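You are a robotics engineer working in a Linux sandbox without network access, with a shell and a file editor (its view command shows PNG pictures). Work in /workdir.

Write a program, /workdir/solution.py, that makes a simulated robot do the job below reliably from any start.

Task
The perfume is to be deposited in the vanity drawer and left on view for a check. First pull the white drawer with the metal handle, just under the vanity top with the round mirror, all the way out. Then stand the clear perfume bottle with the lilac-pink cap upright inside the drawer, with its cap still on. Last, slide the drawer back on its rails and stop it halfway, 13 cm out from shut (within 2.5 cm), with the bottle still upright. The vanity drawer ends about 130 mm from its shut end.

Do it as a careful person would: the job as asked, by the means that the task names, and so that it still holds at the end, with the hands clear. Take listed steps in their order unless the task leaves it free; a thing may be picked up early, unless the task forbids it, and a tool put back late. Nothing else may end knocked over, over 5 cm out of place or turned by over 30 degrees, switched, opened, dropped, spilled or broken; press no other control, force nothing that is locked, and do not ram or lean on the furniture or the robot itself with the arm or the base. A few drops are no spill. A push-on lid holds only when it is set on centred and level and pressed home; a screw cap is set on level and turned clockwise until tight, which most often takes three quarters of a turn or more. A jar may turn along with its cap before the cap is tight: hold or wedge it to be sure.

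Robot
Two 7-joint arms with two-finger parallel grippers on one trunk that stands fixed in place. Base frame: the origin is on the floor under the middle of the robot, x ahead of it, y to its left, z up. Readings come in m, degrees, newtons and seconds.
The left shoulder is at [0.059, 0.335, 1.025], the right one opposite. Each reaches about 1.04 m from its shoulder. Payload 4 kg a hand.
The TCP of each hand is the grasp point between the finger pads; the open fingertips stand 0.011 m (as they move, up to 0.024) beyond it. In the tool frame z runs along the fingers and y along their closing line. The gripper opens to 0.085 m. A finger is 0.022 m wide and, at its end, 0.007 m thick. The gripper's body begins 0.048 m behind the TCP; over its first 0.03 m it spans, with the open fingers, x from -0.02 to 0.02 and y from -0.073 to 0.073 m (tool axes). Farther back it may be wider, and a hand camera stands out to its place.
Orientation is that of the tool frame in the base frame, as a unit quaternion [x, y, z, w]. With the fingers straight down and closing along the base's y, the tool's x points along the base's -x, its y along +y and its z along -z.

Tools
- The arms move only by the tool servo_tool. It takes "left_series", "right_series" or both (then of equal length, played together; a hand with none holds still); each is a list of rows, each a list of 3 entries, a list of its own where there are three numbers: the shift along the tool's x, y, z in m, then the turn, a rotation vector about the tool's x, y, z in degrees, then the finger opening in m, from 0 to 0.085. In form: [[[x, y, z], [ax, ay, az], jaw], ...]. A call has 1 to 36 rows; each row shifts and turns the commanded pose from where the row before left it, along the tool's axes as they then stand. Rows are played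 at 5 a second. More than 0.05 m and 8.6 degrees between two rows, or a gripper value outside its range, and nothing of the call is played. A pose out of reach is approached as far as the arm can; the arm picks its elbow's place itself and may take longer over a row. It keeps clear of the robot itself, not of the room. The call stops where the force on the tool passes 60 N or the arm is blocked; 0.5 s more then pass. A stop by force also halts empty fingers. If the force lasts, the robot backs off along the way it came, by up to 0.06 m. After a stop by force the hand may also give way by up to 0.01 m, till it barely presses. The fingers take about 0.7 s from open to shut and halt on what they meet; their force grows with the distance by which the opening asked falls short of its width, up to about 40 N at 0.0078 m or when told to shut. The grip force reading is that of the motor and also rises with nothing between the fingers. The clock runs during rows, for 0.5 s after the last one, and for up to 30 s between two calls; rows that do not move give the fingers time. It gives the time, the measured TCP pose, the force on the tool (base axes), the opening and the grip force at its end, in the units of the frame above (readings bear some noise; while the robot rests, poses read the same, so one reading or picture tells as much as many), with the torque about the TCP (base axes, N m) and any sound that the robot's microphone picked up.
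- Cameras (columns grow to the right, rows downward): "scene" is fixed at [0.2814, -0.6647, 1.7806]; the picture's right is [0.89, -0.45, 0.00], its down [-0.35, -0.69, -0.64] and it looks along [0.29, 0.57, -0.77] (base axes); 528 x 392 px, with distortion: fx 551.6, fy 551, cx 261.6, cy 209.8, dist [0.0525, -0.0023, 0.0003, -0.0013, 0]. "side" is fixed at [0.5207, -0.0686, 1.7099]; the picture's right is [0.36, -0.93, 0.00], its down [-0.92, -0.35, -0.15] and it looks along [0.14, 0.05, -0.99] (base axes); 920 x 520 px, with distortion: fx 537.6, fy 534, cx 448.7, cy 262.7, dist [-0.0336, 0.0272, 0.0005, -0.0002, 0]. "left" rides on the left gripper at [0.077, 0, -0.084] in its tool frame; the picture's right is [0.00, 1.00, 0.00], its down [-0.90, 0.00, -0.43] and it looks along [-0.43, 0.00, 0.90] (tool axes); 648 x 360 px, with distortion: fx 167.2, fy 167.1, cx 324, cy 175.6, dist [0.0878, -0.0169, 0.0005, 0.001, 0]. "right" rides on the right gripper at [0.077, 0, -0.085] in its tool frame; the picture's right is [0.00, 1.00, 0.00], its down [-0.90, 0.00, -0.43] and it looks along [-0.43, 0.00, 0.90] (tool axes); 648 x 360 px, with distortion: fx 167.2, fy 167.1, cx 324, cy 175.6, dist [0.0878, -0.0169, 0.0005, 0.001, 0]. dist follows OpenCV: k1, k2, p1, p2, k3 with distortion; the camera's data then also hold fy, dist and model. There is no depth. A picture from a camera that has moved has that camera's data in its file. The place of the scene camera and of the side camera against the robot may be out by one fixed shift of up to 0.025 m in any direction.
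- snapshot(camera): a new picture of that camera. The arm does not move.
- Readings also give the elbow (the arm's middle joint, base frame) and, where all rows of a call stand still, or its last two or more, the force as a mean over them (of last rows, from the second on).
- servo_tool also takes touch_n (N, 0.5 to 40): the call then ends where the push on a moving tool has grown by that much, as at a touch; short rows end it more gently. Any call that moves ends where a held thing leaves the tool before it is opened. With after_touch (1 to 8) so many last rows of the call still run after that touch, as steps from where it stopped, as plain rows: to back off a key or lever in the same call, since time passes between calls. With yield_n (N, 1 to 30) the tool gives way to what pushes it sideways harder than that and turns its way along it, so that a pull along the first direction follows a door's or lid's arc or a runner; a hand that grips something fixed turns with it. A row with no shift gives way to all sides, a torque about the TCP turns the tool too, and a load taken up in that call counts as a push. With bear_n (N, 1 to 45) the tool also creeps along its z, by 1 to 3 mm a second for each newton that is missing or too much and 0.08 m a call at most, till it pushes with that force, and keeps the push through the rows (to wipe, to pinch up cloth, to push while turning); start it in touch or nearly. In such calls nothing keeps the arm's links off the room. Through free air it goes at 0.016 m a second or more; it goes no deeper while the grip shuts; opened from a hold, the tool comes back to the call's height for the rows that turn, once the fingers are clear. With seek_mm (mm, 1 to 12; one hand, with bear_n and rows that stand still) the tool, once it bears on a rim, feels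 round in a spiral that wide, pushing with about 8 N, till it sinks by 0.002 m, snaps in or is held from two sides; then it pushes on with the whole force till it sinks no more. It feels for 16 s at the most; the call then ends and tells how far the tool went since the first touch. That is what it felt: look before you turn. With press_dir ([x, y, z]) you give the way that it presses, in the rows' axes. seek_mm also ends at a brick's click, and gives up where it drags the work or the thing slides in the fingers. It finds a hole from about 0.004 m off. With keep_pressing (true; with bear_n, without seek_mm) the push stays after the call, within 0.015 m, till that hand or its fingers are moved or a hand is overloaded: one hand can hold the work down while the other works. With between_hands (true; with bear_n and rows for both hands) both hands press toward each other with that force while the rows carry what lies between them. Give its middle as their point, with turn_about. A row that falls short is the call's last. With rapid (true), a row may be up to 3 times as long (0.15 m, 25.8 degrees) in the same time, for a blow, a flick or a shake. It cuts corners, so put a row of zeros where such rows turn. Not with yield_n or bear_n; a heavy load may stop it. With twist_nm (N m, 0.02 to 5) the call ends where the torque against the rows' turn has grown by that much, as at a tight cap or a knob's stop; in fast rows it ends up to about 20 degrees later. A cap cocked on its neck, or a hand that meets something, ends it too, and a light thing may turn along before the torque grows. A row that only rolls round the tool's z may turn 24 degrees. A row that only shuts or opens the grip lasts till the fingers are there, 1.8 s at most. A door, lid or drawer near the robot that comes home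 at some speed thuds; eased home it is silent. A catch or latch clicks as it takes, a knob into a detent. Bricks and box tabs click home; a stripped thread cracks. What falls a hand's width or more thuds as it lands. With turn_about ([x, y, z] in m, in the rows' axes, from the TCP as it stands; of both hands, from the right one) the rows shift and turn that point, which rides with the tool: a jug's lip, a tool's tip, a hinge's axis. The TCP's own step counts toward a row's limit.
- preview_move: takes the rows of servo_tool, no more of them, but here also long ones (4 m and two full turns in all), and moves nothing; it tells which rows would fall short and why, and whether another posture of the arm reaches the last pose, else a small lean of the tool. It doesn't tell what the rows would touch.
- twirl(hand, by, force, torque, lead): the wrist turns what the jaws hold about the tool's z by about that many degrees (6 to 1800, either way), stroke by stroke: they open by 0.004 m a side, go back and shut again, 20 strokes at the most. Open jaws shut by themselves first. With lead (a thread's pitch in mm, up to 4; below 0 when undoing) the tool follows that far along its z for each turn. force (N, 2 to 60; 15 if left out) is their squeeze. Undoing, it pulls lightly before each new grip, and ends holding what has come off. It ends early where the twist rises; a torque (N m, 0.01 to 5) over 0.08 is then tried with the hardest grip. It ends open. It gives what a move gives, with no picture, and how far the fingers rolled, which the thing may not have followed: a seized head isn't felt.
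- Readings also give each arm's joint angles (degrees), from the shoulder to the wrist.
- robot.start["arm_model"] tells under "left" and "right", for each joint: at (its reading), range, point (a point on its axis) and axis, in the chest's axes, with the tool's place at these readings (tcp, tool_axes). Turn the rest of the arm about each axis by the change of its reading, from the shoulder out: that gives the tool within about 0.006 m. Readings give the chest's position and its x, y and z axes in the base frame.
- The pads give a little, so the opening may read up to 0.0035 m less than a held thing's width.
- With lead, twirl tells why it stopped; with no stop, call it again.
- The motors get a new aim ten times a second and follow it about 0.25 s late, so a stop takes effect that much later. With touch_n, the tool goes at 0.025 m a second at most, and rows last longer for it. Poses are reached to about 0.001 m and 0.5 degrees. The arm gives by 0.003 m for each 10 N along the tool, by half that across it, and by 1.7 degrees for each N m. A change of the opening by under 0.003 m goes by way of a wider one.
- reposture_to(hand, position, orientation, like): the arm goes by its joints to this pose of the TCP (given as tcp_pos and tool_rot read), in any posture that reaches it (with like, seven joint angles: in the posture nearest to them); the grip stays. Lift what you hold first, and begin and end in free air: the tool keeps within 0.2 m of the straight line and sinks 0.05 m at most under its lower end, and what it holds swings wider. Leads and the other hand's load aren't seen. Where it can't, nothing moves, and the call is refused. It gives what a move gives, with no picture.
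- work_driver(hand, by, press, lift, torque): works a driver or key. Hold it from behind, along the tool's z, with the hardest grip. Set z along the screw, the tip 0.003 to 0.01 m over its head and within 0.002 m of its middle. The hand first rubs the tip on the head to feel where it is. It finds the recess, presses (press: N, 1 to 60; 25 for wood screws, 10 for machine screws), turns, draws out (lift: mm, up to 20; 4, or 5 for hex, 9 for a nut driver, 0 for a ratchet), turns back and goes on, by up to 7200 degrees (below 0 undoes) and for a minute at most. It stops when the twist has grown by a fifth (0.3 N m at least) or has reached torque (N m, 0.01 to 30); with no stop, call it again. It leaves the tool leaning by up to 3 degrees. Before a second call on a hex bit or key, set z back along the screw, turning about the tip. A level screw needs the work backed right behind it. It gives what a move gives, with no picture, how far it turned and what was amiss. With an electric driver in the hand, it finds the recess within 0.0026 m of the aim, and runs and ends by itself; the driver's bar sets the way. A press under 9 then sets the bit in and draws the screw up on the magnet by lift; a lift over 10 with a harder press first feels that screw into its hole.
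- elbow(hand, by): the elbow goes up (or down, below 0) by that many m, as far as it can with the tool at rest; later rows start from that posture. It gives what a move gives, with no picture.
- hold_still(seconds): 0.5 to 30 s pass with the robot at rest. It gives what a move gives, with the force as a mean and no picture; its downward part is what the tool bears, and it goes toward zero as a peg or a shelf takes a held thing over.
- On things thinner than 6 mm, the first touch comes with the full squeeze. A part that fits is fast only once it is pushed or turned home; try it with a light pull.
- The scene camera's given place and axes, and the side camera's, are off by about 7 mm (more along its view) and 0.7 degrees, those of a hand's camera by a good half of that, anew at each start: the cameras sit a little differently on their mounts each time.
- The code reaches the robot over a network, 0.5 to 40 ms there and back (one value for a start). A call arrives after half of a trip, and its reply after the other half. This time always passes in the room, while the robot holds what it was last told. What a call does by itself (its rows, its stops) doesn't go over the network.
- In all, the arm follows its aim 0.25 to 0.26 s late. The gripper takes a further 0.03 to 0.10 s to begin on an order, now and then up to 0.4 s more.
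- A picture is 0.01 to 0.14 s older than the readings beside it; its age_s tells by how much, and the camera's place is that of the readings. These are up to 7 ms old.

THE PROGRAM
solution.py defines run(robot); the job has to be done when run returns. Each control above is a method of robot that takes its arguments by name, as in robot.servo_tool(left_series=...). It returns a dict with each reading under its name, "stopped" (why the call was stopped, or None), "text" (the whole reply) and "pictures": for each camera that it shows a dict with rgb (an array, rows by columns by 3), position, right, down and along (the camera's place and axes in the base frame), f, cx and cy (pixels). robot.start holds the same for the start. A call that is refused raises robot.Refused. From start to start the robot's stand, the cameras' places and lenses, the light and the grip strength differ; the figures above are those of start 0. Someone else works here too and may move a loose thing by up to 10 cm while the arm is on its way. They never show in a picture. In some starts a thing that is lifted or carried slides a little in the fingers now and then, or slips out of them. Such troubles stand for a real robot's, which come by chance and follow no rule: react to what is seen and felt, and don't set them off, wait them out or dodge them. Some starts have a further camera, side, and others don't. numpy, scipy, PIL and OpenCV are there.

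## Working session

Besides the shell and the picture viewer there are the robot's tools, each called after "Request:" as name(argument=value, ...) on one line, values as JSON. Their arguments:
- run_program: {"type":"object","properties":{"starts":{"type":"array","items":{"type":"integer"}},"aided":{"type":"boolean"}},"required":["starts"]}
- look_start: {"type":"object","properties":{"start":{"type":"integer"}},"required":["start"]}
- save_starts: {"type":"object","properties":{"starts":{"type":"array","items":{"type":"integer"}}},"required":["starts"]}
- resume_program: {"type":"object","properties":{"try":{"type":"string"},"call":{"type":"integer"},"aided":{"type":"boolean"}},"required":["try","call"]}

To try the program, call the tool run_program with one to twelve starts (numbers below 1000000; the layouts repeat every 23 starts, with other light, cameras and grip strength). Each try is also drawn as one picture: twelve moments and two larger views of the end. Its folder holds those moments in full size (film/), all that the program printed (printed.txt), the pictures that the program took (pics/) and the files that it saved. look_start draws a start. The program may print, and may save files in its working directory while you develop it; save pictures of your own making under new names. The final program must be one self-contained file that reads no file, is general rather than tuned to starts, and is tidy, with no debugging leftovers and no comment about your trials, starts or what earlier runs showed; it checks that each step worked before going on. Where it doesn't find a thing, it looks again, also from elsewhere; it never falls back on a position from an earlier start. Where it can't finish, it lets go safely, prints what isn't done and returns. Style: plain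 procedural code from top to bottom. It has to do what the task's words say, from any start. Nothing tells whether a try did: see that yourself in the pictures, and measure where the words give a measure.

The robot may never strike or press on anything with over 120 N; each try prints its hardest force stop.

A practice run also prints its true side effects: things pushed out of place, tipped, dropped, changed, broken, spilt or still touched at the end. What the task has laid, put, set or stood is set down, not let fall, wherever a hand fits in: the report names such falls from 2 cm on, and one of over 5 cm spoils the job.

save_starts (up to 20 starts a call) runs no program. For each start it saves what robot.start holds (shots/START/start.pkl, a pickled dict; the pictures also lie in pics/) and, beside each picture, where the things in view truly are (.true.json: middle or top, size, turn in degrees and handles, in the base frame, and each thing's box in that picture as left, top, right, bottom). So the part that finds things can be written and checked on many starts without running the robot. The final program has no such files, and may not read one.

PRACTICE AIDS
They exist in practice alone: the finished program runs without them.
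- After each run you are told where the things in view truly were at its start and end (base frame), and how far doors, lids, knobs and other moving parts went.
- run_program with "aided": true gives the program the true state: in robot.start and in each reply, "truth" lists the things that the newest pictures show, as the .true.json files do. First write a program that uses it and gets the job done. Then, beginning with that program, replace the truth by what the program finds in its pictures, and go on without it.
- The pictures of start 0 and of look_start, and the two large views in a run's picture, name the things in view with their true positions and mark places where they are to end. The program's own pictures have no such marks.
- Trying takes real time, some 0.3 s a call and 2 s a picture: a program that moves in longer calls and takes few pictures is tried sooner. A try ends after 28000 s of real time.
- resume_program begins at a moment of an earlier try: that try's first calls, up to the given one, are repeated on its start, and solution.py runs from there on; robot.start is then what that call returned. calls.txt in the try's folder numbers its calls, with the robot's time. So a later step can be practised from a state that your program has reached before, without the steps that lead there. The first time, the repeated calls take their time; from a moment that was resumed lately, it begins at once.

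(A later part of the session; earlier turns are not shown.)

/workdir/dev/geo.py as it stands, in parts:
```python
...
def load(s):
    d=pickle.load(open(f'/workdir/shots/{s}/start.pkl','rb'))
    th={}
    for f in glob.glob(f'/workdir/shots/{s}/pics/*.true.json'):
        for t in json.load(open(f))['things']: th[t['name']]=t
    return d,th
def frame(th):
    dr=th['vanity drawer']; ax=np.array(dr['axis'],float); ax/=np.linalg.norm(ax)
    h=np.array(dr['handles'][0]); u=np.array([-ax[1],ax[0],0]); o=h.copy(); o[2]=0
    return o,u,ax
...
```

View /workdir/dev/m1.png

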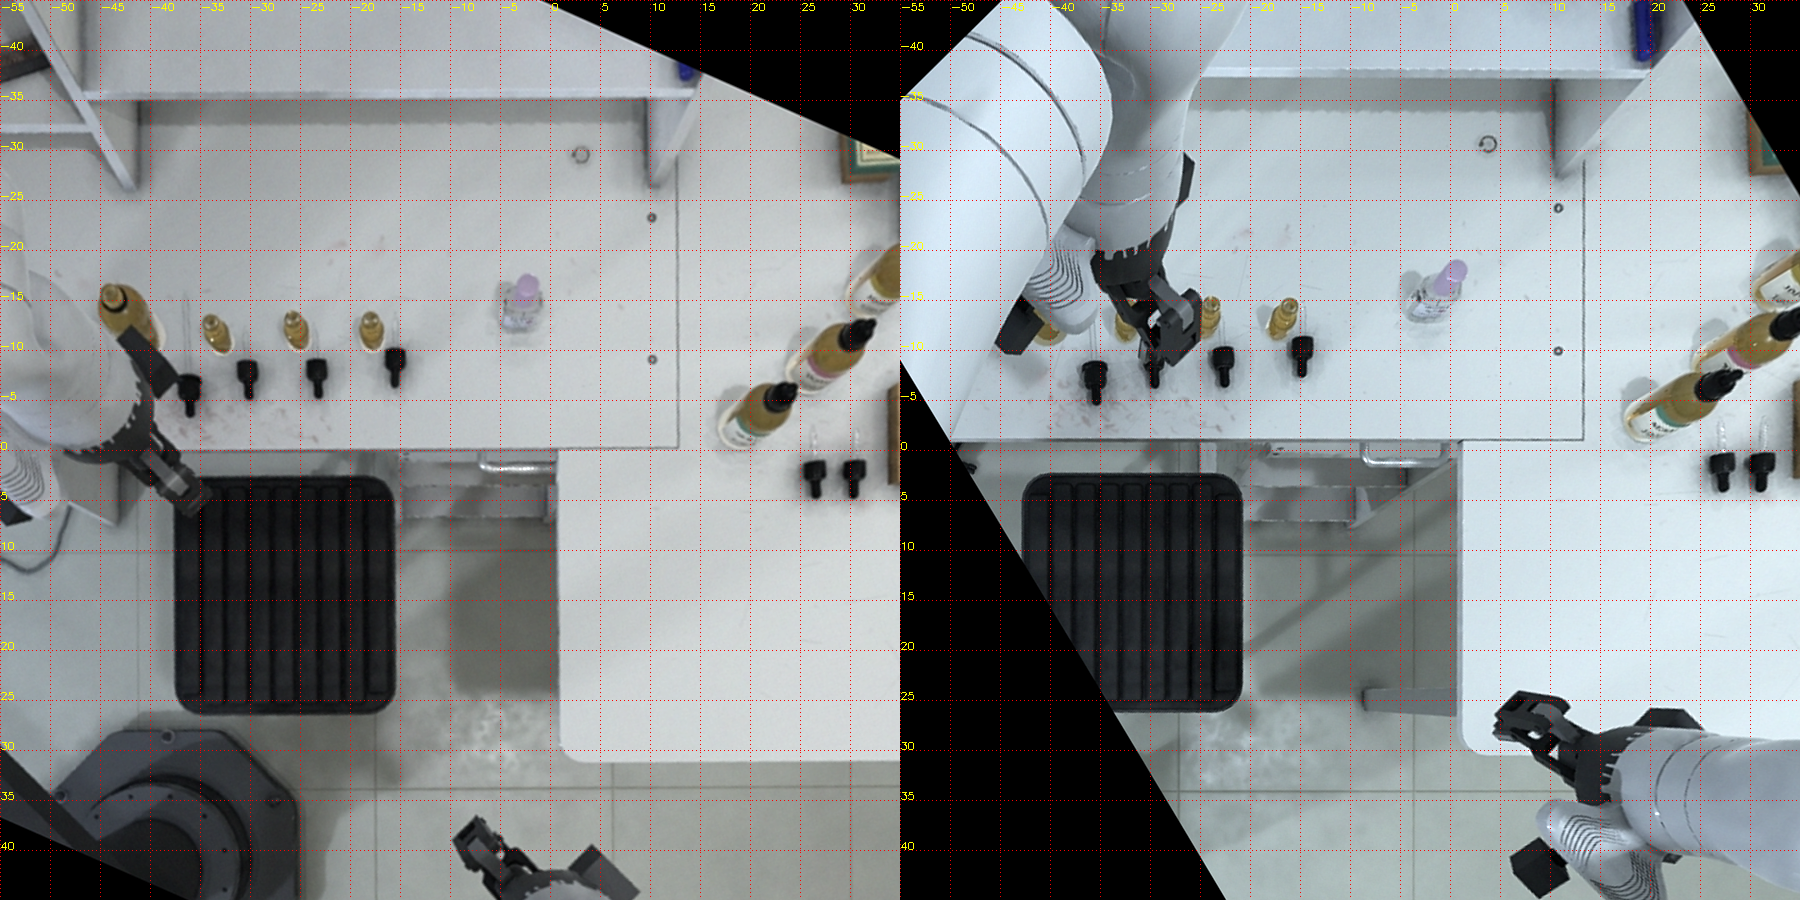

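View /workdir/dev/m2.png

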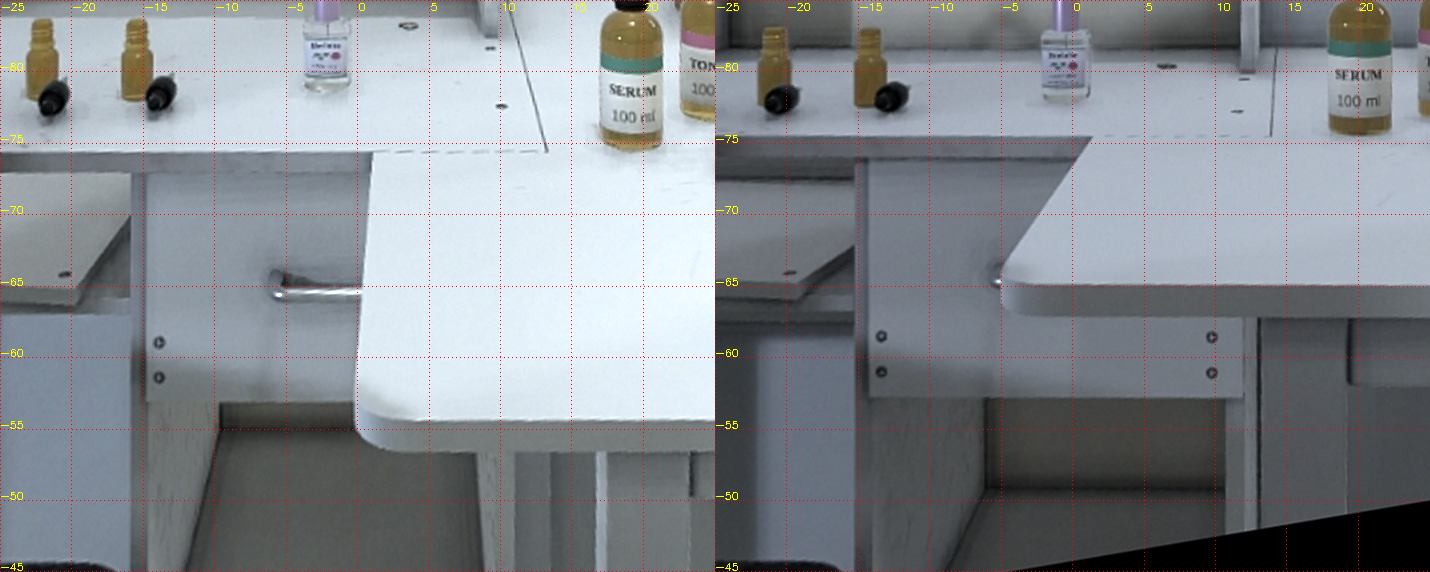

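```bash
cd /workdir/dev; cat > kin.py <<'E'
import numpy as np
from scipy.spatial.transform import Rotation as Rot
from scipy.optimize import least_squares
from geo import *
Z=np.array([0,0,1.])
def fk(m,q,chest=np.array([0,0,1.0248])):
    R=np.eye(3); t=np.zeros(3); pts=[]
    for p,ax,at,qq in zip(m['point'],m['axis'],m['at'],q):
        p=np.array(p); ax=np.array(ax); ax/=np.linalg.norm(ax)
        pts.append(R@p+t+chest)
        r=Rot.from_rotvec(ax*np.radians(qq-at)).as_matrix()
        t=R@(p-r@p)+t; R=R@r
    return R@np.array(m['tcp'])+t+chest, R@np.array(m['tool_axes']).T, np.array(pts)
def ik(m,P,R,q0,w=1e-4):
    rg=np.array(m['range'])
    def f(q):
        p,r,_=fk(m,q)
        return np.r_[p-P,0.3*Rot.from_matrix(r@R.T).as_rotvec(),w*(q-q0)*0.1]
    s=least_squares(f,np.clip(q0,rg[:,0]+1,rg[:,1]-1),bounds=(rg[:,0],rg[:,1]))
    return s.x,np.linalg.norm(f(s.x)[:6])
def ori(z,x):
    z=z/np.linalg.norm(z); x=x-z*(x@z); x/=np.linalg.norm(x)
    return np.c_[x,np.cross(z,x),z]
def follow(m,q,P,R,n=15):
    from scipy.spatial.transform import Slerp
    p0,r0,_=fk(m,q); sl=Slerp([0,1],Rot.from_matrix([r0,R]))
    for t in np.linspace(0,1,n+1)[1:]:
        q,e=ik(m,p0+(P-p0)*t,sl(t).as_matrix(),q)
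    return q,e
E
cat > t2.py <<'E'
from kin import *
np.set_printoptions(precision=3,suppress=True,linewidth=150)
for s in range(3):
    d,th=load(s); o,u,a=frame(th)
    V=lambda p:np.array([(p-o)@u,(p-o)@a,p[2]])
    for hand in ['left','right']:
        pc=d['pictures'][hand]; R=Rot.from_quat(d[hand+'_tool_rot']).as_matrix()
        print(hand,'cam',R.T@(pc['position']-d[hand+'_tcp_pos']),R.T@pc['along'],R.T@pc['right'])
    m=d['arm_model']['right']; q=np.array(m['at'])
    yaw=np.radians(15); pitch=np.radians(0)
    z=(-a*np.cos(yaw)+u*np.sin(yaw))*np.cos(pitch)-Z*np.sin(pitch)
    for sg in (1,-1):
      q=np.array(m['at'])
      R=ori(z,sg*np.cross(Z,z))
      for P in [o-0.12*u+0.2*a+0.9*Z,o-0.1*u+0.15*a+0.655*Z,o-0.02*u+0.655*Z,o-0.02*u+0.26*a+0.655*Z,o-0.03*u+0.33*a+0.655*Z]:
        q,e=follow(m,q,P,R); pts=fk(m,q)[2]
        print(s,sg,q.round(),round(e,4),'elbow',V(pts[3]),'wrist',V(pts[5]))
    m=d['arm_model']['left']
    t=np.radians(30); z=u*np.sin(t)-Z*np.cos(t)
    for sg in (1,-1):
      q=np.array(m['at']); R=ori(z,sg*u)
      b=np.array(th['perfume bottle']['centre']); b[2]=0.8
      for P in [b-0.15*z,b,o-0.05*u+0.16*a+0.8*Z,o-0.05*u+0.16*a+0.63*Z]:
        q,e=follow(m,q,P,R); pts=fk(m,q)[2]
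        print(' L',s,sg,q.round(),round(e,4),'elbow',V(pts[3]),'wrist',V(pts[5]))
E
python3 t2.py
```

```text
left cam [ 0.076  0.001 -0.085] [-0.431  0.     0.902] [-0.  1. -0.]
right cam [ 0.077 -0.001 -0.085] [-0.43   0.001  0.903] [ 0.001  1.    -0.001]
0 1 [  -5.   81.  -39.  137.   22. -106.  139.] 0.0 elbow [0.046 0.479 1.095] wrist [-0.2    0.499  0.9  ]
0 1 [ -1. 108. -27.  99.  36. -97. 127.] 0.0 elbow [0.015 0.463 0.901] wrist [-0.18   0.449  0.655]
0 1 [  4. 104. -31.  70.  31. -71. 114.] 0.0 elbow [-0.006  0.434  0.923] wrist [-0.1    0.299  0.655]
0 1 [ -16.  106.  -14.  106.   50. -101.  123.] 0.0 elbow [0.08  0.549 0.912] wrist [-0.1    0.559  0.655]
0 1 [ -21.  108.   -6.  112.   57. -109.  126.] 0.0 elbow [0.089 0.581 0.893] wrist [-0.11   0.629  0.655]
0 -1 [ 41.  69.  17. 139. 175. 116.  72.] 0.0 elbow [-0.244  0.345  1.171] wrist [-0.2    0.499  0.9  ]
0 -1 [ 38. 101.  12. 100. 169. 109.  75.] 0.0 elbow [-0.223  0.329  0.943] wrist [-0.18   0.449  0.655]
0 -1 [ 33.  99.  17.  72. 174.  80.  75.] 0.0 elbow [-0.189  0.333  0.955] wrist [-0.1    0.299  0.655]
0 -1 [ 44. 116.  36. 107. 149. 117.  39.] 0.0 elbow [-0.268  0.363  0.834] wrist [-0.1    0.559  0.655]
0 -1 [ 53. 126.  37. 114. 133. 117.  24.] 0.0135 elbow [-0.32   0.402  0.774] wrist [-0.12   0.617  0.661]
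 L 0 1 [ -2.  55. -23.  51.   1.  52.  37.] 0.0 elbow [-0.515  0.016  1.268] wrist [-0.245 -0.128  1.198]
 L 0 1 [  5.  73. -20.  34.   2.  49.  37.] 0.0 elbow [-0.44   0.01   1.149] wrist [-0.17  -0.128  1.068]
 L 0 1 [29. 52. -8. 83.  0. 16. 13.] 0.0 elbow [-0.431  0.173  1.286] wrist [-0.205  0.16   1.068]
 L 0 1 [29. 70. -8. 80.  1.  1. 14.] 0.0 elbow [-0.367  0.155  1.167] wrist [-0.205  0.16   0.898]
 L 0 -1 [ -17.   81. -103.   61.   92.   74.  175.] 0.0312 elbow [-0.56  -0.099  1.098] wrist [-0.26  -0.093  1.189]
 L 0 -1 [ -9.  87. -88.  53.  92.  58. 175.] 0.0416 elbow [-0.507 -0.075  1.052] wrist [-0.193 -0.081  1.058]
 L 0 -1 [  1.  82. -84.  82. 101.  62. 138.] 0.0 elbow [-0.456 -0.028  1.089] wrist [-0.205  0.16   1.068]
 L 0 -1 [  2.  97. -75.  79. 117.  51. 132.] 0.0 elbow [-0.447 -0.022  0.98 ] wrist [-0.205  0.16   0.898]
left cam [ 0.077  0.001 -0.085] [-0.43  -0.     0.903] [0. 1. 0.]
right cam [ 0.077 -0.    -0.084] [-0.43   0.     0.903] [0. 1. 0.]
1 1 [   7.   79.  -41.  131.   11. -107.  134.] 0.0 elbow [0.031 0.468 1.111] wrist [-0.2    0.499  0.9  ]
1 1 [ 11. 106. -28.  94.  24. -98. 123.] 0.0 elbow [0.001 0.454 0.912] wrist [-0.18   0.449  0.655]
1 1 [ 14. 105. -30.  63.  22. -69. 113.] 0.0 elbow [-0.015  0.441  0.922] wrist [-0.1    0.299  0.655]
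1 1 [  -3.  106.  -16.  105.   37. -106.  121.] 0.0 elbow [0.076 0.52  0.913] wrist [-0.1    0.559  0.655]
1 1 [  -6.  109.   -9.  112.   44. -116.  124.] 0.0 elbow [0.083 0.541 0.887] wrist [-0.11   0.629  0.655]
1 -1 [ 33.  66.  -7. 132. 174. 108.  95.] 0.0 elbow [-0.145  0.413  1.197] wrist [-0.2    0.499  0.9  ]
1 -1 [ 35.  99.  -2.  95. 175. 104.  90.] 0.0 elbow [-0.153  0.379  0.96 ] wrist [-0.18   0.449  0.655]
1 -1 [ 34.  99.   6.  64. 175.  73.  85.] 0.0 elbow [-0.143  0.382  0.955] wrist [-0.1    0.299  0.655]
1 -1 [ 39. 106.  21. 106. 164. 117.  62.] 0.0 elbow [-0.184  0.387  0.904] wrist [-0.1    0.559  0.655]
1 -1 [ 56. 119.  30. 113. 138. 117.  34.] 0.0 elbow [-0.292  0.428  0.815] wrist [-0.11   0.629  0.655]
 L 1 1 [-11.  56. -29.  52.   4.  53.  41.] 0.0 elbow [-0.507  0.032  1.265] wrist [-0.245 -0.129  1.198]
 L 1 1 [ -3.  72. -26.  39.   6.  48.  41.] 0.0 elbow [-0.432  0.021  1.157] wrist [-0.17  -0.129  1.068]
 L 1 1 [ 18.  49. -14.  91.   4.  12.  17.] 0.0 elbow [-0.415  0.173  1.301] wrist [-0.205  0.16   1.068]
 L 1 1 [ 19.  69. -12.  88.   5.  -4.  19.] 0.0 elbow [-0.345  0.147  1.179] wrist [-0.205  0.16   0.898]
 L 1 -1 [ -24.   81. -103.   67.   92.   74.  175.] 0.0456 elbow [-0.562 -0.072  1.095] wrist [-0.261 -0.076  1.187]
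 L 1 -1 [-17.  87. -87.  59.  92.  56. 175.] 0.0509 elbow [-0.507 -0.054  1.056] wrist [-0.192 -0.068  1.057]
 L 1 -1 [ -9.  81. -84.  90. 101.  60. 139.] 0.0 elbow [-0.46  -0.021  1.095] wrist [-0.205  0.16   1.068]
 L 1 -1 [ -8.  97. -74.  87. 118.  51. 133.] 0.0 elbow [-0.45  -0.018  0.981] wrist [-0.205  0.16   0.898]
left cam [ 0.076  0.    -0.085] [-0.43  -0.001  0.903] [-0.001  1.     0.001]
right cam [ 0.078 -0.    -0.085] [-0.43  -0.001  0.903] [-0.     1.     0.001]
2 1 [  20.   76.  -37.  131.   -0. -114.  125.] 0.0 elbow [-0.002  0.422  1.132] wrist [-0.2    0.499  0.9  ]
2 1 [  24.  104.  -24.   95.   12. -105.  116.] 0.0 elbow [-0.024  0.41   0.925] wrist [-0.18   0.449  0.655]
2 1 [ 23. 102. -23.  66.  12. -74. 110.] 0.0 elbow [-0.017  0.41   0.937] wrist [-0.1    0.299  0.655]
2 1 [  11.  106.  -12.  107.   24. -117.  113.] 0.0 elbow [0.05  0.454 0.911] wrist [-0.1    0.559  0.655]
2 1 [  -5.  114.  -16.  114.   47. -117.  134.] 0.0 elbow [0.12  0.547 0.853] wrist [-0.11   0.629  0.655]
2 -1 [ 51.  65.   2. 132. 159. 105.  82.] 0.0 elbow [-0.213  0.408  1.201] wrist [-0.2    0.499  0.9  ]
2 -1 [ 49.  99.   4.  95. 160. 102.  82.] 0.0 elbow [-0.2    0.373  0.96 ] wrist [-0.18   0.449  0.655]
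2 -1 [ 41.  99.  10.  66. 167.  74.  84.] 0.0 elbow [-0.148  0.374  0.957] wrist [-0.1    0.299  0.655]
2 -1 [ 47. 107.  17. 108. 156. 117.  62.] 0.0 elbow [-0.186  0.386  0.903] wrist [-0.1    0.559  0.655]
2 -1 [ 62. 117.  23. 115. 134. 117.  38.] 0.0 elbow [-0.282  0.431  0.828] wrist [-0.11   0.629  0.655]
 L 2 1 [ -18.   51.  -32.   63. -175.  -48. -137.] 0.0 elbow [-0.501  0.029  1.29 ] wrist [-0.245 -0.128  1.198]
 L 2 1 [  -9.   67.  -29.   53. -173.  -41. -138.] 0.0 elbow [-0.424  0.007  1.194] wrist [-0.17  -0.128  1.068]
 L 2 1 [  14.   45.  -16.  101. -175.   -6. -163.] 0.0 elbow [-0.391  0.165  1.321] wrist [-0.205  0.16   1.068]
 L 2 1 [  17.   67.  -12.   98. -172.   12. -162.] 0.0 elbow [-0.309  0.135  1.194] wrist [-0.205  0.16   0.898]
 L 2 -1 [   3.   47.   15.   64.  -42.   56. -110.] 0.0 elbow [-0.416  0.111  1.308] wrist [-0.245 -0.128  1.198]
 L 2 -1 [   7.   63.   13.   55.  -45.   47. -111.] 0.0 elbow [-0.353  0.083  1.211] wrist [-0.17  -0.128  1.068]
 L 2 -1 [  24.   44.   -2.  102.  -57.   11. -105.] 0.0 elbow [-0.375  0.211  1.327] wrist [-0.205  0.16   1.068]
 L 2 -1 [   5.   71.  -30.   98.  -43.  -17. -100.] 0.0 elbow [-0.344  0.063  1.163] wrist [-0.205  0.16   0.898]
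```

```bash
cd /workdir; cat > dev/base.py <<'E'
import numpy as np, cv2, pickle
from scipy.spatial.transform import Rotation as Rot
np.set_printoptions(precision=4,suppress=True,linewidth=150)
Z=np.array([0,0,1.])
S={}
def ori(z,x):
    z=z/np.linalg.norm(z); x=x-z*(x@z); x/=np.linalg.norm(x)
    return np.c_[x,np.cross(z,x),z]
def pose(h): return np.array(S['r'][h+'_tcp_pos']),Rot.from_quat(S['r'][h+'_tool_rot']).as_matrix()
def rows_to(p,R,P,Rt,jaw,step=0.04,turn=7.5):
    rv=Rot.from_matrix(R.T@Rt).as_rotvec()
    n=max(1,int(np.ceil(max(np.linalg.norm(P-p)/step,np.degrees(np.linalg.norm(rv))/turn))))
    rows=[]; r=R.copy(); dr=Rot.from_rotvec(rv/n).as_matrix()
    for i in range(n):
        rows.append([(r.T@(P-p)/n).tolist(),np.degrees(rv/n).tolist(),float(jaw)]); r=r@dr
    return rows
def move(robot,h,P,Rt=None,jaw=None,step=0.04,**kw):
    p,R=pose(h)
    if Rt is None: Rt=R
    if jaw is None: jaw=S[h]
    S[h]=jaw
    rows=rows_to(p,R,np.array(P),Rt,jaw,step)
    r=robot.servo_tool(**{h+'_series':rows},**kw); S['r']=r
    p,R=pose(h)
    print(h,'t',r['t'],'err',p-P,round(np.degrees(Rot.from_matrix(R.T@Rt).magnitude()),1),'F',r[h+'_contact_force'],'T',r[h+'_wrist_torque'],'open',r[h+'_opening'],r[h+'_grasp_force'],'q',r[h+'_joint angles'],r['stopped'],list(r.get('pictures',{}).keys()))
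    return r
def grip(robot,h,jaw):
    S[h]=jaw
    r=robot.servo_tool(**{h+'_series':[[[0,0,0],[0,0,0],jaw]]*3}); S['r']=r
    print(h,'grip',r[h+'_opening'],r[h+'_grasp_force'],'F',r[h+'_contact_force'],'T',r[h+'_wrist_torque'])
    return r
PICS=[]
def snap(robot,cam,name=''):
    r=robot.snapshot(camera=cam); p=r['pictures'][cam]; PICS.append((name,cam,p,{k:v for k,v in S['r'].items() if k!='pictures'})); return p
E
cat dev/base.py > solution.py; cat >> solution.py <<'E'
def run(robot):
    S['r']=robot.start; S['left']=S['right']=0.085
    th={t['name']:t for t in robot.start['truth']}
    dr=th['vanity drawer']; a=np.array(dr['axis'],float); a/=np.linalg.norm(a); u=np.cross(Z,a)
    o=np.array(dr['handles'][0]); o[2]=0
    W=lambda U,A,z:o+U*u+A*a+z*Z
    def hand(yaw,pitch):
        yaw,pitch=np.radians([yaw,pitch])
        z=(-a*np.cos(yaw)+u*np.sin(yaw))*np.cos(pitch)-Z*np.sin(pitch)
        return ori(z,np.cross(Z,z))
    r=move(robot,'right',W(-0.13,0.2,0.88),hand(20,35)); print(r['text'])
    snap(robot,'right','a')
    R=hand(20,15)
    move(robot,'right',W(-0.11,0.16,0.70),R); snap(robot,'right','b')
    move(robot,'right',W(-0.05,0.07,0.67),R); snap(robot,'right','c')
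    move(robot,'right',W(-0.04,0.04,0.665),R,jaw=0.04); snap(robot,'right','d')
    move(robot,'right',W(-0.04,0.04,0.665)+0.07*R[:,2],R,touch_n=3,step=0.005); snap(robot,'right','e')
    p,_=pose('right'); print('touch',(p-o)@u,(p-o)@a,p[2])
    move(robot,'right',p-0.008*R[:,2],R)
    grip(robot,'right',0); snap(robot,'right','f')
    p0,_=pose('right')
    for i in range(1,8):
        r=move(robot,'right',p0+a*0.04*i,R,step=0.01,touch_n=12)
        p,_=pose('right'); print('pulled',(p-p0)@a)
        if r['stopped']: print(r['text']); break
    snap(robot,'right','g')
    t=np.radians(25); RL=ori(u*np.sin(t)-Z*np.cos(t),u)
    move(robot,'left',W(-0.15,-0.1,0.95),RL); snap(robot,'left','h')
    move(robot,'left',W(-0.10,0.13,0.88),RL); snap(robot,'left','i')
    move(robot,'left',W(-0.10,0.13,0.80),RL); snap(robot,'left','j')
    move(robot,'left',W(-0.22,0.13,0.82),RL); snap(robot,'left','k')
    snap(robot,'scene'); snap(robot,'side')
    pickle.dump(PICS,open('pics.pkl','wb'))
E
```

```text
(no output)
```

Request:
run_program(starts=[18], aided=true)

```text
start 18: the program ran to its end; ended at 31 s after 31 calls; force stops 0; side effects: vanity drawer is still touched; picture: runs/004_start18/film.png
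truly, at the start (base frame, m): vanity drawer middle [0.86, 0.232, 0.626], slid to 0.0 (shut 0.0, open 0.26); perfume bottle middle [0.824, 0.202, 0.788], turned -45.0 degrees; begun small amber bottle middle [0.598, 0.395, 0.784], turned -45.0 degrees; large amber bottle middle [0.547, 0.455, 0.811], turned -45.0 degrees; short dropper middle [0.607, 0.368, 0.765], turned -42.0 degrees; dropper teat middle [0.583, 0.338, 0.766], slid to -0.0 (shut 0.0, open 0.002); dropper teat middle [0.58, 0.34, 0.765], slid to -0.0 (shut 0.0, open 0.002); dropper teat middle [0.529, 0.365, 0.77], slid to -0.0 (shut 0.0, open 0.002); long dropper middle [0.572, 0.417, 0.763], turned -42.0 degrees; dropper teat middle [0.526, 0.368, 0.77], slid to -0.0 (shut 0.0, open 0.002); unused small amber bottle middle [0.655, 0.342, 0.784], turned 5.0 degrees; short dropper middle [0.656, 0.32, 0.765], turned -41.0 degrees; dropper teat middle [0.629, 0.292, 0.765], slid to -0.0 (shut 0.0, open 0.002); dropper teat middle [0.632, 0.29, 0.766], slid to -0.0 (shut 0.0, open 0.002); unused small amber bottle middle [0.706, 0.29, 0.784], turned 55.0 degrees; dropper teat middle [0.693, 0.243, 0.766], slid to -0.0 (shut 0.0, open 0.002)
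truly, at the end (base frame, m): vanity drawer middle [0.676, 0.048, 0.626], slid to 0.26 (shut 0.0, open 0.26); perfume bottle middle [0.824, 0.202, 0.788], turned -45.0 degrees; vanity drawer top [0.689, 0.065, 0.581], turned -45.0 degrees; unused small amber bottle middle [0.655, 0.342, 0.784], turned 5.0 degrees; begun small amber bottle middle [0.598, 0.395, 0.784], turned -45.0 degrees; short dropper middle [0.607, 0.368, 0.765], turned -42.0 degrees; dropper teat middle [0.583, 0.338, 0.766], slid to -0.0 (shut 0.0, open 0.002); short dropper middle [0.656, 0.32, 0.765], turned -41.0 degrees; dropper teat middle [0.58, 0.34, 0.765], slid to -0.0 (shut 0.0, open 0.002); dropper teat middle [0.632, 0.29, 0.766], slid to -0.0 (shut 0.0, open 0.002); dropper teat middle [0.629, 0.292, 0.765], slid to -0.0 (shut 0.0, open 0.002); unused small amber bottle middle [0.706, 0.29, 0.784], turned 55.0 degrees; dropper teat middle [0.529, 0.365, 0.77], slid to -0.0 (shut 0.0, open 0.002); long dropper middle [0.572, 0.417, 0.763], turned -42.0 degrees; dropper teat middle [0.526, 0.368, 0.77], slid to -0.0 (shut 0.0, open 0.002); large amber bottle middle [0.547, 0.455, 0.811], turned -45.0 degrees
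truly, parts that move: vanity drawer slides from 0 (shut) to 260 (open) mm: 0 at the start, 0 to 260 on the way, 260 at the end; dropper teat slides from 0 (shut) to 2 (open) mm: -0 at the start, -0 to -0 on the way, -0 at the end
2204663043279813
right t 20.6 err [0.001  0.0013 0.0002] 0.4 F [4.2, 0.3, -0.3] T [-0.5, -0.37, 0.51] open 0.0116 32.5 q [61.3, 92.6, 27.6, 107.5, -24.5, -78.0, 55.2] None []
pulled 0.158321208307668
right t 22.7 err [-0.0009 -0.0007  0.0003] 0.4 F [2.8, -0.2, 0.4] T [-0.43, -0.53, 0.02] open 0.0116 33.0 q [61.7, 94.9, 26.6, 113.6, -26.0, -85.6, 52.4] None []
pulled 0.20110116856945412
right t 24.8 err [0.0009 0.0014 0.0001] 0.2 F [1.7, 1.2, 2.7] T [-0.4, -0.46, 0.3] open 0.0116 33.3 q [61.7, 97.5, 25.5, 118.5, -27.3, -92.4, 49.5] None []
pulled 0.23836569593798523
right t 26.7 err [0.014  0.014  0.0001] 0.7 F [0.9, 0.1, 3.3] T [-0.37, -0.27, 0.4] open 0.0116 32.5 q [61.7, 99.6, 25.0, 121.1, -28.5, -96.8, 47.9] stopped in row 4 (right hand): the force on the tool changed by as much as was asked; the commanded pose now lies on the row's line, as far along as the tool got []
pulled 0.2602152954766495
t: 26.7
left_tcp_pos: [0.5794, 0.3655, 0.9355]
left_tool_rot: [0.0, 1.0, 0.0, 0.0]
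left_contact_force: [-0.9, -0.7, -0.4]
left_wrist_torque: [0.03, 0.02, 0.01]
left_opening: 0.085
left_grasp_force: 0.0
left_joint angles: [29.0, 45.0, 62.8, 82.0, -40.1, 77.2, -144.4]
left_elbow: [0.3274, 0.1913, 1.3188]
right_tcp_pos: [0.5325, -0.0689, 0.6578]
right_tool_rot: [0.422, 0.668, 0.516, 0.33]
right_contact_force: [0.9, 0.1, 3.3]
right_wrist_torque: [-0.37, -0.27, 0.4]
right_opening: 0.0116
right_grasp_force: 32.5
right_joint angles: [61.7, 99.6, 25.0, 121.1, -28.5, -96.8, 47.9]
right_elbow: [0.2611, 0.0318, 0.9506]
right joints allow a turn about the tool's z of: [340.0, -80.0]
chest position: [-0.0001, -0.0, 1.0248]
chest axes: [[1.0, 0.0, 0.0001], [0.0, 1.0, 0.0], [-0.0001, 0.0, 1.0]]
stopped in row 4 (right hand): the force on the tool changed by as much as was asked; the commanded pose now lies on the row's line, as far along as the tool got
left t 29.0 err [-0.0888  0.0601 -0.0092] 92.5 F [0.1, -0.9, 0.6] T [-0.01, 0.03, 0.01] open 0.085 0.0 q [26.2, 72.6, 105.7, 71.4, -84.5, 117.4, -175.5] None []
left t 29.8 err [0.0383 0.2583 0.0603] 92.5 F [0.2, 0.0, 0.3] T [0.02, -0.01, 0.01] open 0.085 0.0 q [26.1, 72.6, 105.6, 71.4, -84.6, 117.4, -175.4] None []
left t 30.5 err [0.0384 0.2583 0.1404] 92.5 F [-0.1, -0.6, 0.1] T [0.05, -0.01, 0.03] open 0.085 0.2 q [26.1, 72.6, 105.6, 71.4, -84.6, 117.4, -175.4] None []
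left t 31.2 err [0.1217 0.1719 0.1207] 92.5 F [0.0, -0.3, 0.4] T [-0.01, 0.01, 0.02] open 0.085 0.1 q [26.4, 72.6, 105.7, 71.9, -84.4, 117.4, -175.3] None []
```

```bash
cd /workdir/runs/004_start18; ls . pics film; head -60 printed.txt; cat calls.txt
```

```text
.:
calls.txt
film
film.png
pics
pics.pkl
printed.txt
solution.py

film:
00_0s.png
01_6s.png
02_6s.png
03_12s.png
04_19s.png
05_19s.png
06_25s.png
07_25s.png
08_30s.png
09_31s.png
10_31s.png
11_31s.png

pics:
000_left.json
000_left.png
000_right.json
000_right.png
000_scene.json
000_scene.png
000_side.json
000_side.png
002_right.json
002_right.png
004_right.json
004_right.png
007_right.json
007_right.png
009_right.json
009_right.png
011_right.json
011_right.png
015_right.json
015_right.png
025_right.json
025_right.png
027_left.json
027_left.png
029_left.json
029_left.png
032_left.json
032_left.png
034_left.json
034_left.png
035_scene.json
035_scene.png
036_side.json
036_side.png
right t 3.3 err [-0.0001  0.0006  0.0004] 0.1 F [0.1, 0.7, 0.0] T [0.04, -0.02, 0.03] open 0.0852 0.1 q [70.2, 39.9, 26.4, 125.4, -17.6, -32.7, 77.3] None []
t: 3.3
left_tcp_pos: [0.5793, 0.3659, 0.9354]
left_tool_rot: [0.0, 1.0, 0.0, 0.0]
left_contact_force: [0.3, -0.5, -0.7]
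left_wrist_torque: [-0.01, -0.02, 0.02]
left_opening: 0.085
left_grasp_force: 0.1
left_joint angles: [29.0, 45.0, 62.8, 82.0, -40.1, 77.2, -144.4]
left_elbow: [0.3313, 0.1943, 1.3182]
right_tcp_pos: [0.5106, 0.0521, 0.8804]
right_tool_rot: [0.476, 0.748, 0.39, 0.249]
right_contact_force: [0.1, 0.7, 0.0]
right_wrist_torque: [0.04, -0.02, 0.03]
right_opening: 0.0852
right_grasp_force: 0.1
right_joint angles: [70.2, 39.9, 26.4, 125.4, -17.6, -32.7, 77.3]
right_elbow: [0.1589, -0.0749, 1.345]
right joints allow a turn about the tool's z of: [360.0, -230.0]
chest position: [0.0, -0.0, 1.0248]
chest axes: [[1.0, 0.0, 0.0], [0.0, 1.0, 0.0], [0.0, 0.0, 1.0]]
right t 4.9 err [-0.0006  0.0009 -0.0007] 0.2 F [-0.4, -0.2, -0.3] T [0.01, 0.0, -0.03] open 0.0852 0.1 q [70.7, 85.2, 24.2, 111.3, -31.8, -72.9, 60.0] None []
right t 6.0 err [ 0.0001 -0.0014 -0.0008] 0.3 F [-0.7, 0.4, 0.0] T [-0.03, -0.02, 0.02] open 0.0852 0.1 q [61.6, 89.2, 28.9, 92.7, -24.9, -61.6, 62.3] None []
right t 7.2 err [-0.0006 -0.0002  0.0009] 0.1 F [-0.3, 0.6, 0.3] T [-0.01, -0.01, 0.03] open 0.0392 0.0 q [60.0, 90.1, 29.7, 86.1, -25.3, -56.6, 64.2] None []
right t 9.9 err [-0.0243 -0.0127  0.0089] 0.1 F [-0.3, -1.2, -0.7] T [-0.01, 0.0, 0.03] open 0.0392 0.0 q [57.2, 92.4, 30.7, 76.5, -25.4, -50.5, 66.2] stopped in row 11 (right hand): the force on the tool changed by as much as was asked; the commanded pose now lies on the row's line, as far along as the tool got []
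touch -0.025102290732122404 0.002616295090390194 0.6558
right t 10.6 err [-0.001   0.0013 -0.0007] 0.4 F [0.3, 0.1, 0.9] T [-0.02, 0.0, 0.0] open 0.0392 0.1 q [57.7, 91.7, 30.3, 78.5, -25.0, -51.6, 65.4] None []
right grip 0.0116 32.6 F [0.5, -0.2, 0.6] T [-0.41, -0.21, 0.47]
right t 14.3 err [0.0011 0.0009 0.0001] 0.6 F [2.4, 1.9, 1.0] T [-0.5, -0.67, 0.05] open 0.0116 32.8 q [59.0, 91.2, 30.1, 86.6, -24.0, -58.3, 63.1] None []
pulled 0.038608030252785495
right t 16.4 err [-0.      0.0001  0.0002] 0.2 F [1.8, 1.4, 3.1] T [-0.53, -0.27, 0.7] open 0.0116 32.7 q [59.8, 91.0, 29.3, 94.4, -23.3, -65.3, 60.0] None []
pulled 0.07997377695219851
right t 18.5 err [-0.0015 -0.0013  0.0003] 0.2 F [1.9, 1.0, 1.2] T [-0.49, -0.51, 0.34] open 0.0116 32.9 q [60.7, 91.5, 28.4, 101.7, -23.6, -71.9, 57.4] None []
pulled 0.12204663043279813
right t 20.6 err [0.001  0.0013 0.0002] 0.4 F [4.2, 0.3, -0.3] T [-0.5, -0.37, 0.51] open 0.0116 32.5 q [61.3, 92.6, 27.6, 107.5, -24.5, -78.0, 55.2] None []
pulled 0.158321208307668
right t 22.7 err [-0.0009 -0.0007  0.0003] 0.4 F [2.8, -0.2, 0.4] T [-0.43, -0.53, 0.02] open 0.0116 33.0 q [61.7, 94.9, 26.6, 113.6, -26.0, -85.6, 52.4] None []
pulled 0.20110116856945412
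right t 24.8 err [0.0009 0.0014 0.0001] 0.2 F [1.7, 1.2, 2.7] T [-0.4, -0.46, 0.3] open 0.0116 33.3 q [61.7, 97.5, 25.5, 118.5, -27.3, -92.4, 49.5] None []
pulled 0.23836569593798523
right t 26.7 err [0.014  0.014  0.0001] 0.7 F [0.9, 0.1, 3.3] T [-0.37, -0.27, 0.4] open 0.0116 32.5 q [61.7, 99.6, 25.0, 121.1, -28.5, -96.8, 47.9] stopped in row 4 (right hand): the force on the tool changed by as much as was asked; the commanded pose now lies on the row's line, as far along as the tool got []
pulled 0.2602152954766495
t: 26.7
left_tcp_pos: [0.5794, 0.3655, 0.9355]
left_tool_rot: [0.0, 1.0, 0.0, 0.0]
left_contact_force: [-0.9, -0.7, -0.4]
left_wrist_torque: [0.03, 0.02, 0.01]
left_opening: 0.085
left_grasp_force: 0.0
left_joint angles: [29.0, 45.0, 62.8, 82.0, -40.1, 77.2, -144.4]
left_elbow: [0.3274, 0.1913, 1.3188]
right_tcp_pos: [0.5325, -0.0689, 0.6578]
right_tool_rot: [0.422, 0.668, 0.516, 0.33]
right_contact_force: [0.9, 0.1, 3.3]
right_wrist_torque: [-0.37, -0.27, 0.4]
right_opening: 0.0116
right_grasp_force: 32.5
right_joint angles: [61.7, 99.6, 25.0, 121.1, -28.5, -96.8, 47.9]
right_elbow: [0.2611, 0.0318, 0.9506]
right joints allow a turn about the tool's z of: [340.0, -80.0]
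1 3.3 s servo_tool
2 3.3 s snapshot
3 4.9 s servo_tool
4 4.9 s snapshot
5 6.0 s servo_tool
6 6.0 s snapshot
7 7.2 s servo_tool
8 7.2 s snapshot
9 9.9 s servo_tool
10 9.9 s snapshot
11 10.6 s servo_tool
12 12.1 s servo_tool
13 12.2 s snapshot
14 14.3 s servo_tool
15 16.4 s servo_tool
16 18.5 s servo_tool
17 20.6 s servo_tool
18 22.7 s servo_tool
19 24.8 s servo_tool
20 26.7 s servo_tool
21 26.7 s snapshot
22 29.0 s servo_tool
23 29.1 s snapshot
24 29.8 s servo_tool
25 29.8 s snapshot
26 30.5 s servo_tool
27 30.5 s snapshot
28 31.2 s servo_tool
29 31.2 s snapshot
30 31.2 s snapshot
31 31.2 s snapshot
```

View /workdir/runs/004_start18/film.png

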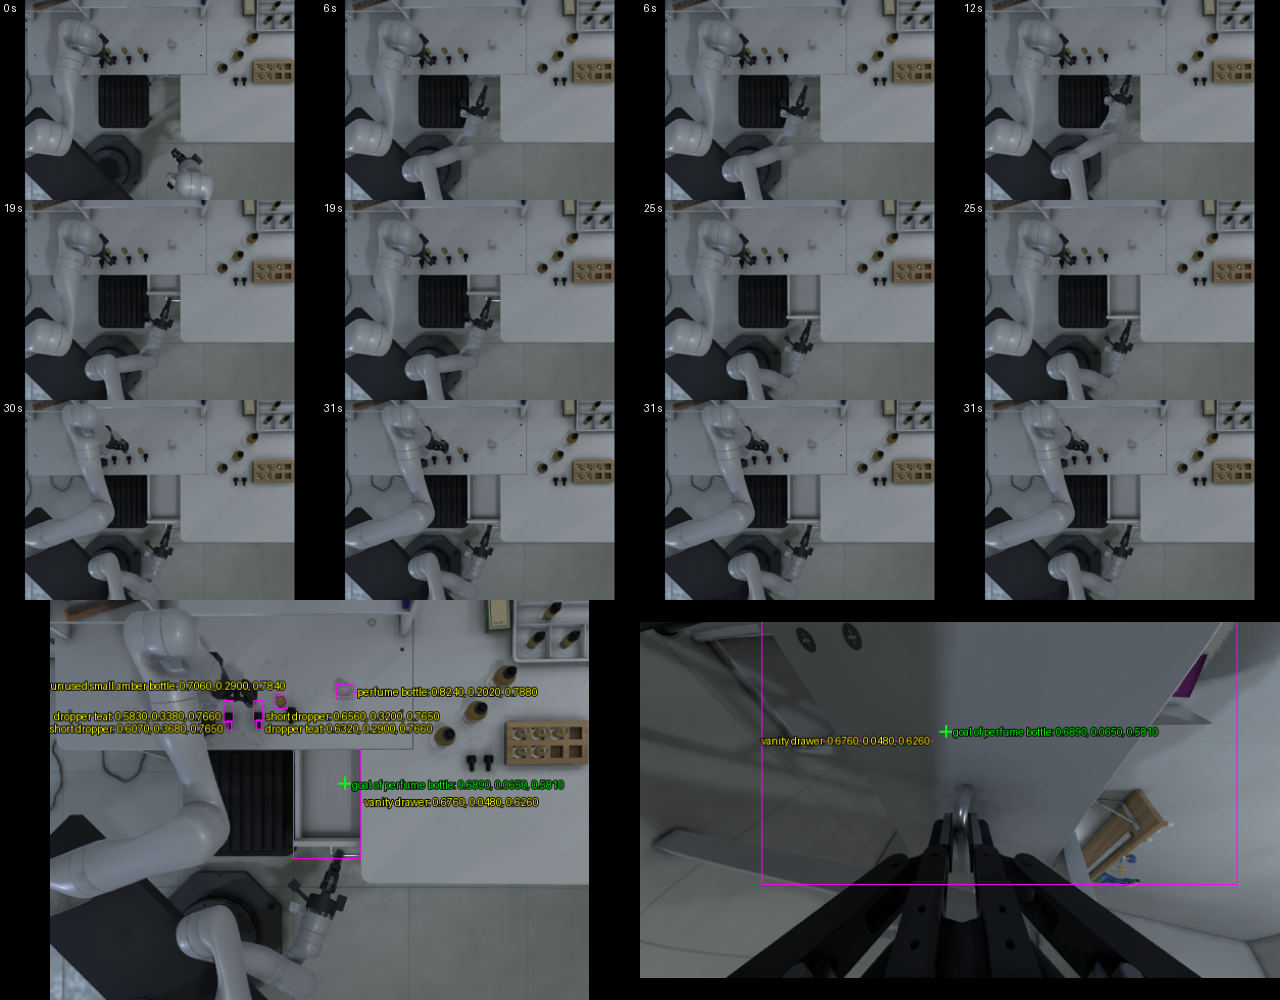

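```bash
cd /workdir/dev; cat > pm.py <<'E'
import pickle,sys,numpy as np,cv2
P=pickle.load(open(sys.argv[1],'rb')); names=sys.argv[2:]
ims=[]
for i,(n,c,p,r) in enumerate(P):
    if names and n not in names and str(i) not in names: continue
    im=p['rgb'][:,:,::-1].astype(float); im=np.clip(im*220/np.percentile(im,98),0,255).astype('u1')
    im=cv2.resize(im,(648,360)) if im.shape[1]!=648 else im
    cv2.putText(im,f'{i} {n}',(5,20),0,0.7,(0,255,255),2); ims.append(im)
cols=3 if len(ims)>4 else 2
while len(ims)%cols: ims.append(ims[0]*0)
cv2.imwrite('/workdir/dev/m1.png',np.vstack([np.hstack(ims[i:i+cols]) for i in range(0,len(ims),cols)]))
E
python3 pm.py ../runs/004_start18/pics.pkl a b c d e f
python3 -c "
import cv2,numpy as np
im=cv2.imread('../runs/004_start18/pics/036_side.png'); cv2.imwrite('m2.png',np.clip(im*1.5,0,255).astype('u1'))
import pickle
for s in range(40):
    d=pickle.load(open(f'../shots/{s}/start.pkl','rb')); print(s,np.round(d['left_joint angles']),np.round(d['right_joint angles']))
"
```

```text
0 [-14.  34. -53.  84.  28.  76. 139.] [-33.  37. -76.  88.  36.  83. 136.]
1 [-29.  40. -57.  83.  34.  75. 149.] [-22.  32. -55.  91.  28.  71. 142.]
2 [  24.   24.   41.   82.  -16.   79. -163.] [  4.  35. -34.  78.  20.  73. 141.]
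3 [ -8.  30. -42.  84.  21.  74. 145.] [-13.  43. -47.  75.  31.  74. 146.]
4 [-32.  48. -69.  80.  45.  82. 143.] [-20.  31. -54.  87.  26.  75. 143.]
5 [-23.  45. -56.  78.  37.  77. 147.] [ -7.  35. -43.  87.  25.  68. 140.]
6 [-13.  32. -47.  87.  24.  72. 143.] [-33.  40. -72.  81.  38.  86. 142.]
7 [-17.  25. -44.  86.  17.  77. 152.] [ -2.  31. -38.  76.  19.  80. 144.]
8 [-35.  29. -56.  92.  25.  73. 154.] [ -7.  34. -42.  86.  24.  69. 141.]
9 [ -8.  29. -42.  78.  19.  80. 146.] [-40.  39. -83.  93.  39.  84. 134.]
10 [-26.  41. -53.  85.  34.  71. 148.] [-15.  34. -51.  89.  27.  71. 140.]
11 [  31.   39.   67.   81.  -36.   83. -145.] [ -9.  34. -47.  84.  26.  73. 139.]
12 [ -4.  34. -40.  84.  22.  70. 142.] [-29.  36. -71.  87.  34.  81. 137.]
13 [-24.  41. -52.  84.  33.  72. 148.] [  0.  32. -38.  74.  19.  81. 143.]
14 [-27.  42. -53.  80.  34.  75. 152.] [ -6.  30. -42.  76.  20.  81. 145.]
15 [-12.  34. -51.  84.  27.  75. 139.] [ -9.  34. -48.  82.  25.  76. 140.]
16 [-16.  21. -37.  86.  13.  77. 158.] [-19.  33. -60.  82.  29.  81. 139.]
17 [-20.  40. -50.  79.  31.  75. 149.] [ -2.  32. -39.  77.  20.  78. 144.]
18 [  29.   45.   63.   82.  -40.   77. -144.] [-10.  33. -46.  84.  24.  74. 142.]
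19 [-27.  35. -51.  81.  27.  77. 155.] [ -2.  33. -39.  81.  21.  73. 142.]
20 [-13.  17. -28.  91.   8.  74. 164.] [  1.  36. -38.  81.  23.  70. 139.]
21 [-22.  36. -42.  86.  25.  68. 156.] [  8.  36. -29.  78.  18.  70. 142.]
22 [-15.  29. -48.  84.  22.  76. 145.] [  2.  37. -36.  81.  22.  69. 139.]
23 [-12.  41. -43.  75.  27.  75. 149.] [-22.  28. -52.  89.  22.  74. 147.]
24 [139. -48.  82.  91.  47.  95. 125.] [-25.  45. -62.  79.  39.  79. 143.]
25 [  36.   42.   67.   88.  -39.   76. -145.] [  0.  31. -37.  74.  18.  81. 144.]
26 [ -6.  35. -45.  81.  25.  74. 139.] [-33.  35. -76.  85.  34.  86. 138.]
27 [-17.  42. -47.  80.  31.  72. 148.] [-14.  33. -50.  87.  26.  72. 140.]
28 [-26.  33. -61.  91.  30.  74. 140.] [-13.  46. -52.  72.  36.  78. 143.]
29 [-13.  46. -53.  72.  36.  78. 142.] [-37.  38. -80.  90.  38.  83. 135.]
30 [-18.  42. -50.  77.  32.  75. 147.] [ -0.  34. -39.  77.  21.  76. 141.]
31 [-35.  42. -88.  86.  42.  91. 130.] [-16.  32. -48.  90.  25.  70. 143.]
32 [-27.  44. -66.  87.  41.  76. 136.] [-33.  39. -64.  89.  36.  75. 145.]
33 [-32.  42. -84.  86.  42.  89. 130.] [-23.  45. -62.  77.  39.  80. 143.]
34 [-25.  37. -66.  90.  35.  75. 135.] [  4.  36. -34.  79.  20.  71. 140.]
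35 [-13.  42. -43.  77.  29.  72. 148.] [-15.  33. -48.  90.  26.  69. 142.]
36 [-26.  31. -50.  91.  25.  70. 152.] [-13.  31. -47.  85.  23.  74. 144.]
37 [-11.  27. -41.  84.  18.  76. 149.] [  8.  23. -33.  82.  12.  79. 139.]
38 [-21.  38. -46.  81.  27.  73. 153.] [  2.  32. -36.  75.  18.  79. 144.]
39 [-35.  33. -72.  89.  32.  81. 140.] [-14.  32. -48.  86.  24.  73. 143.]
```

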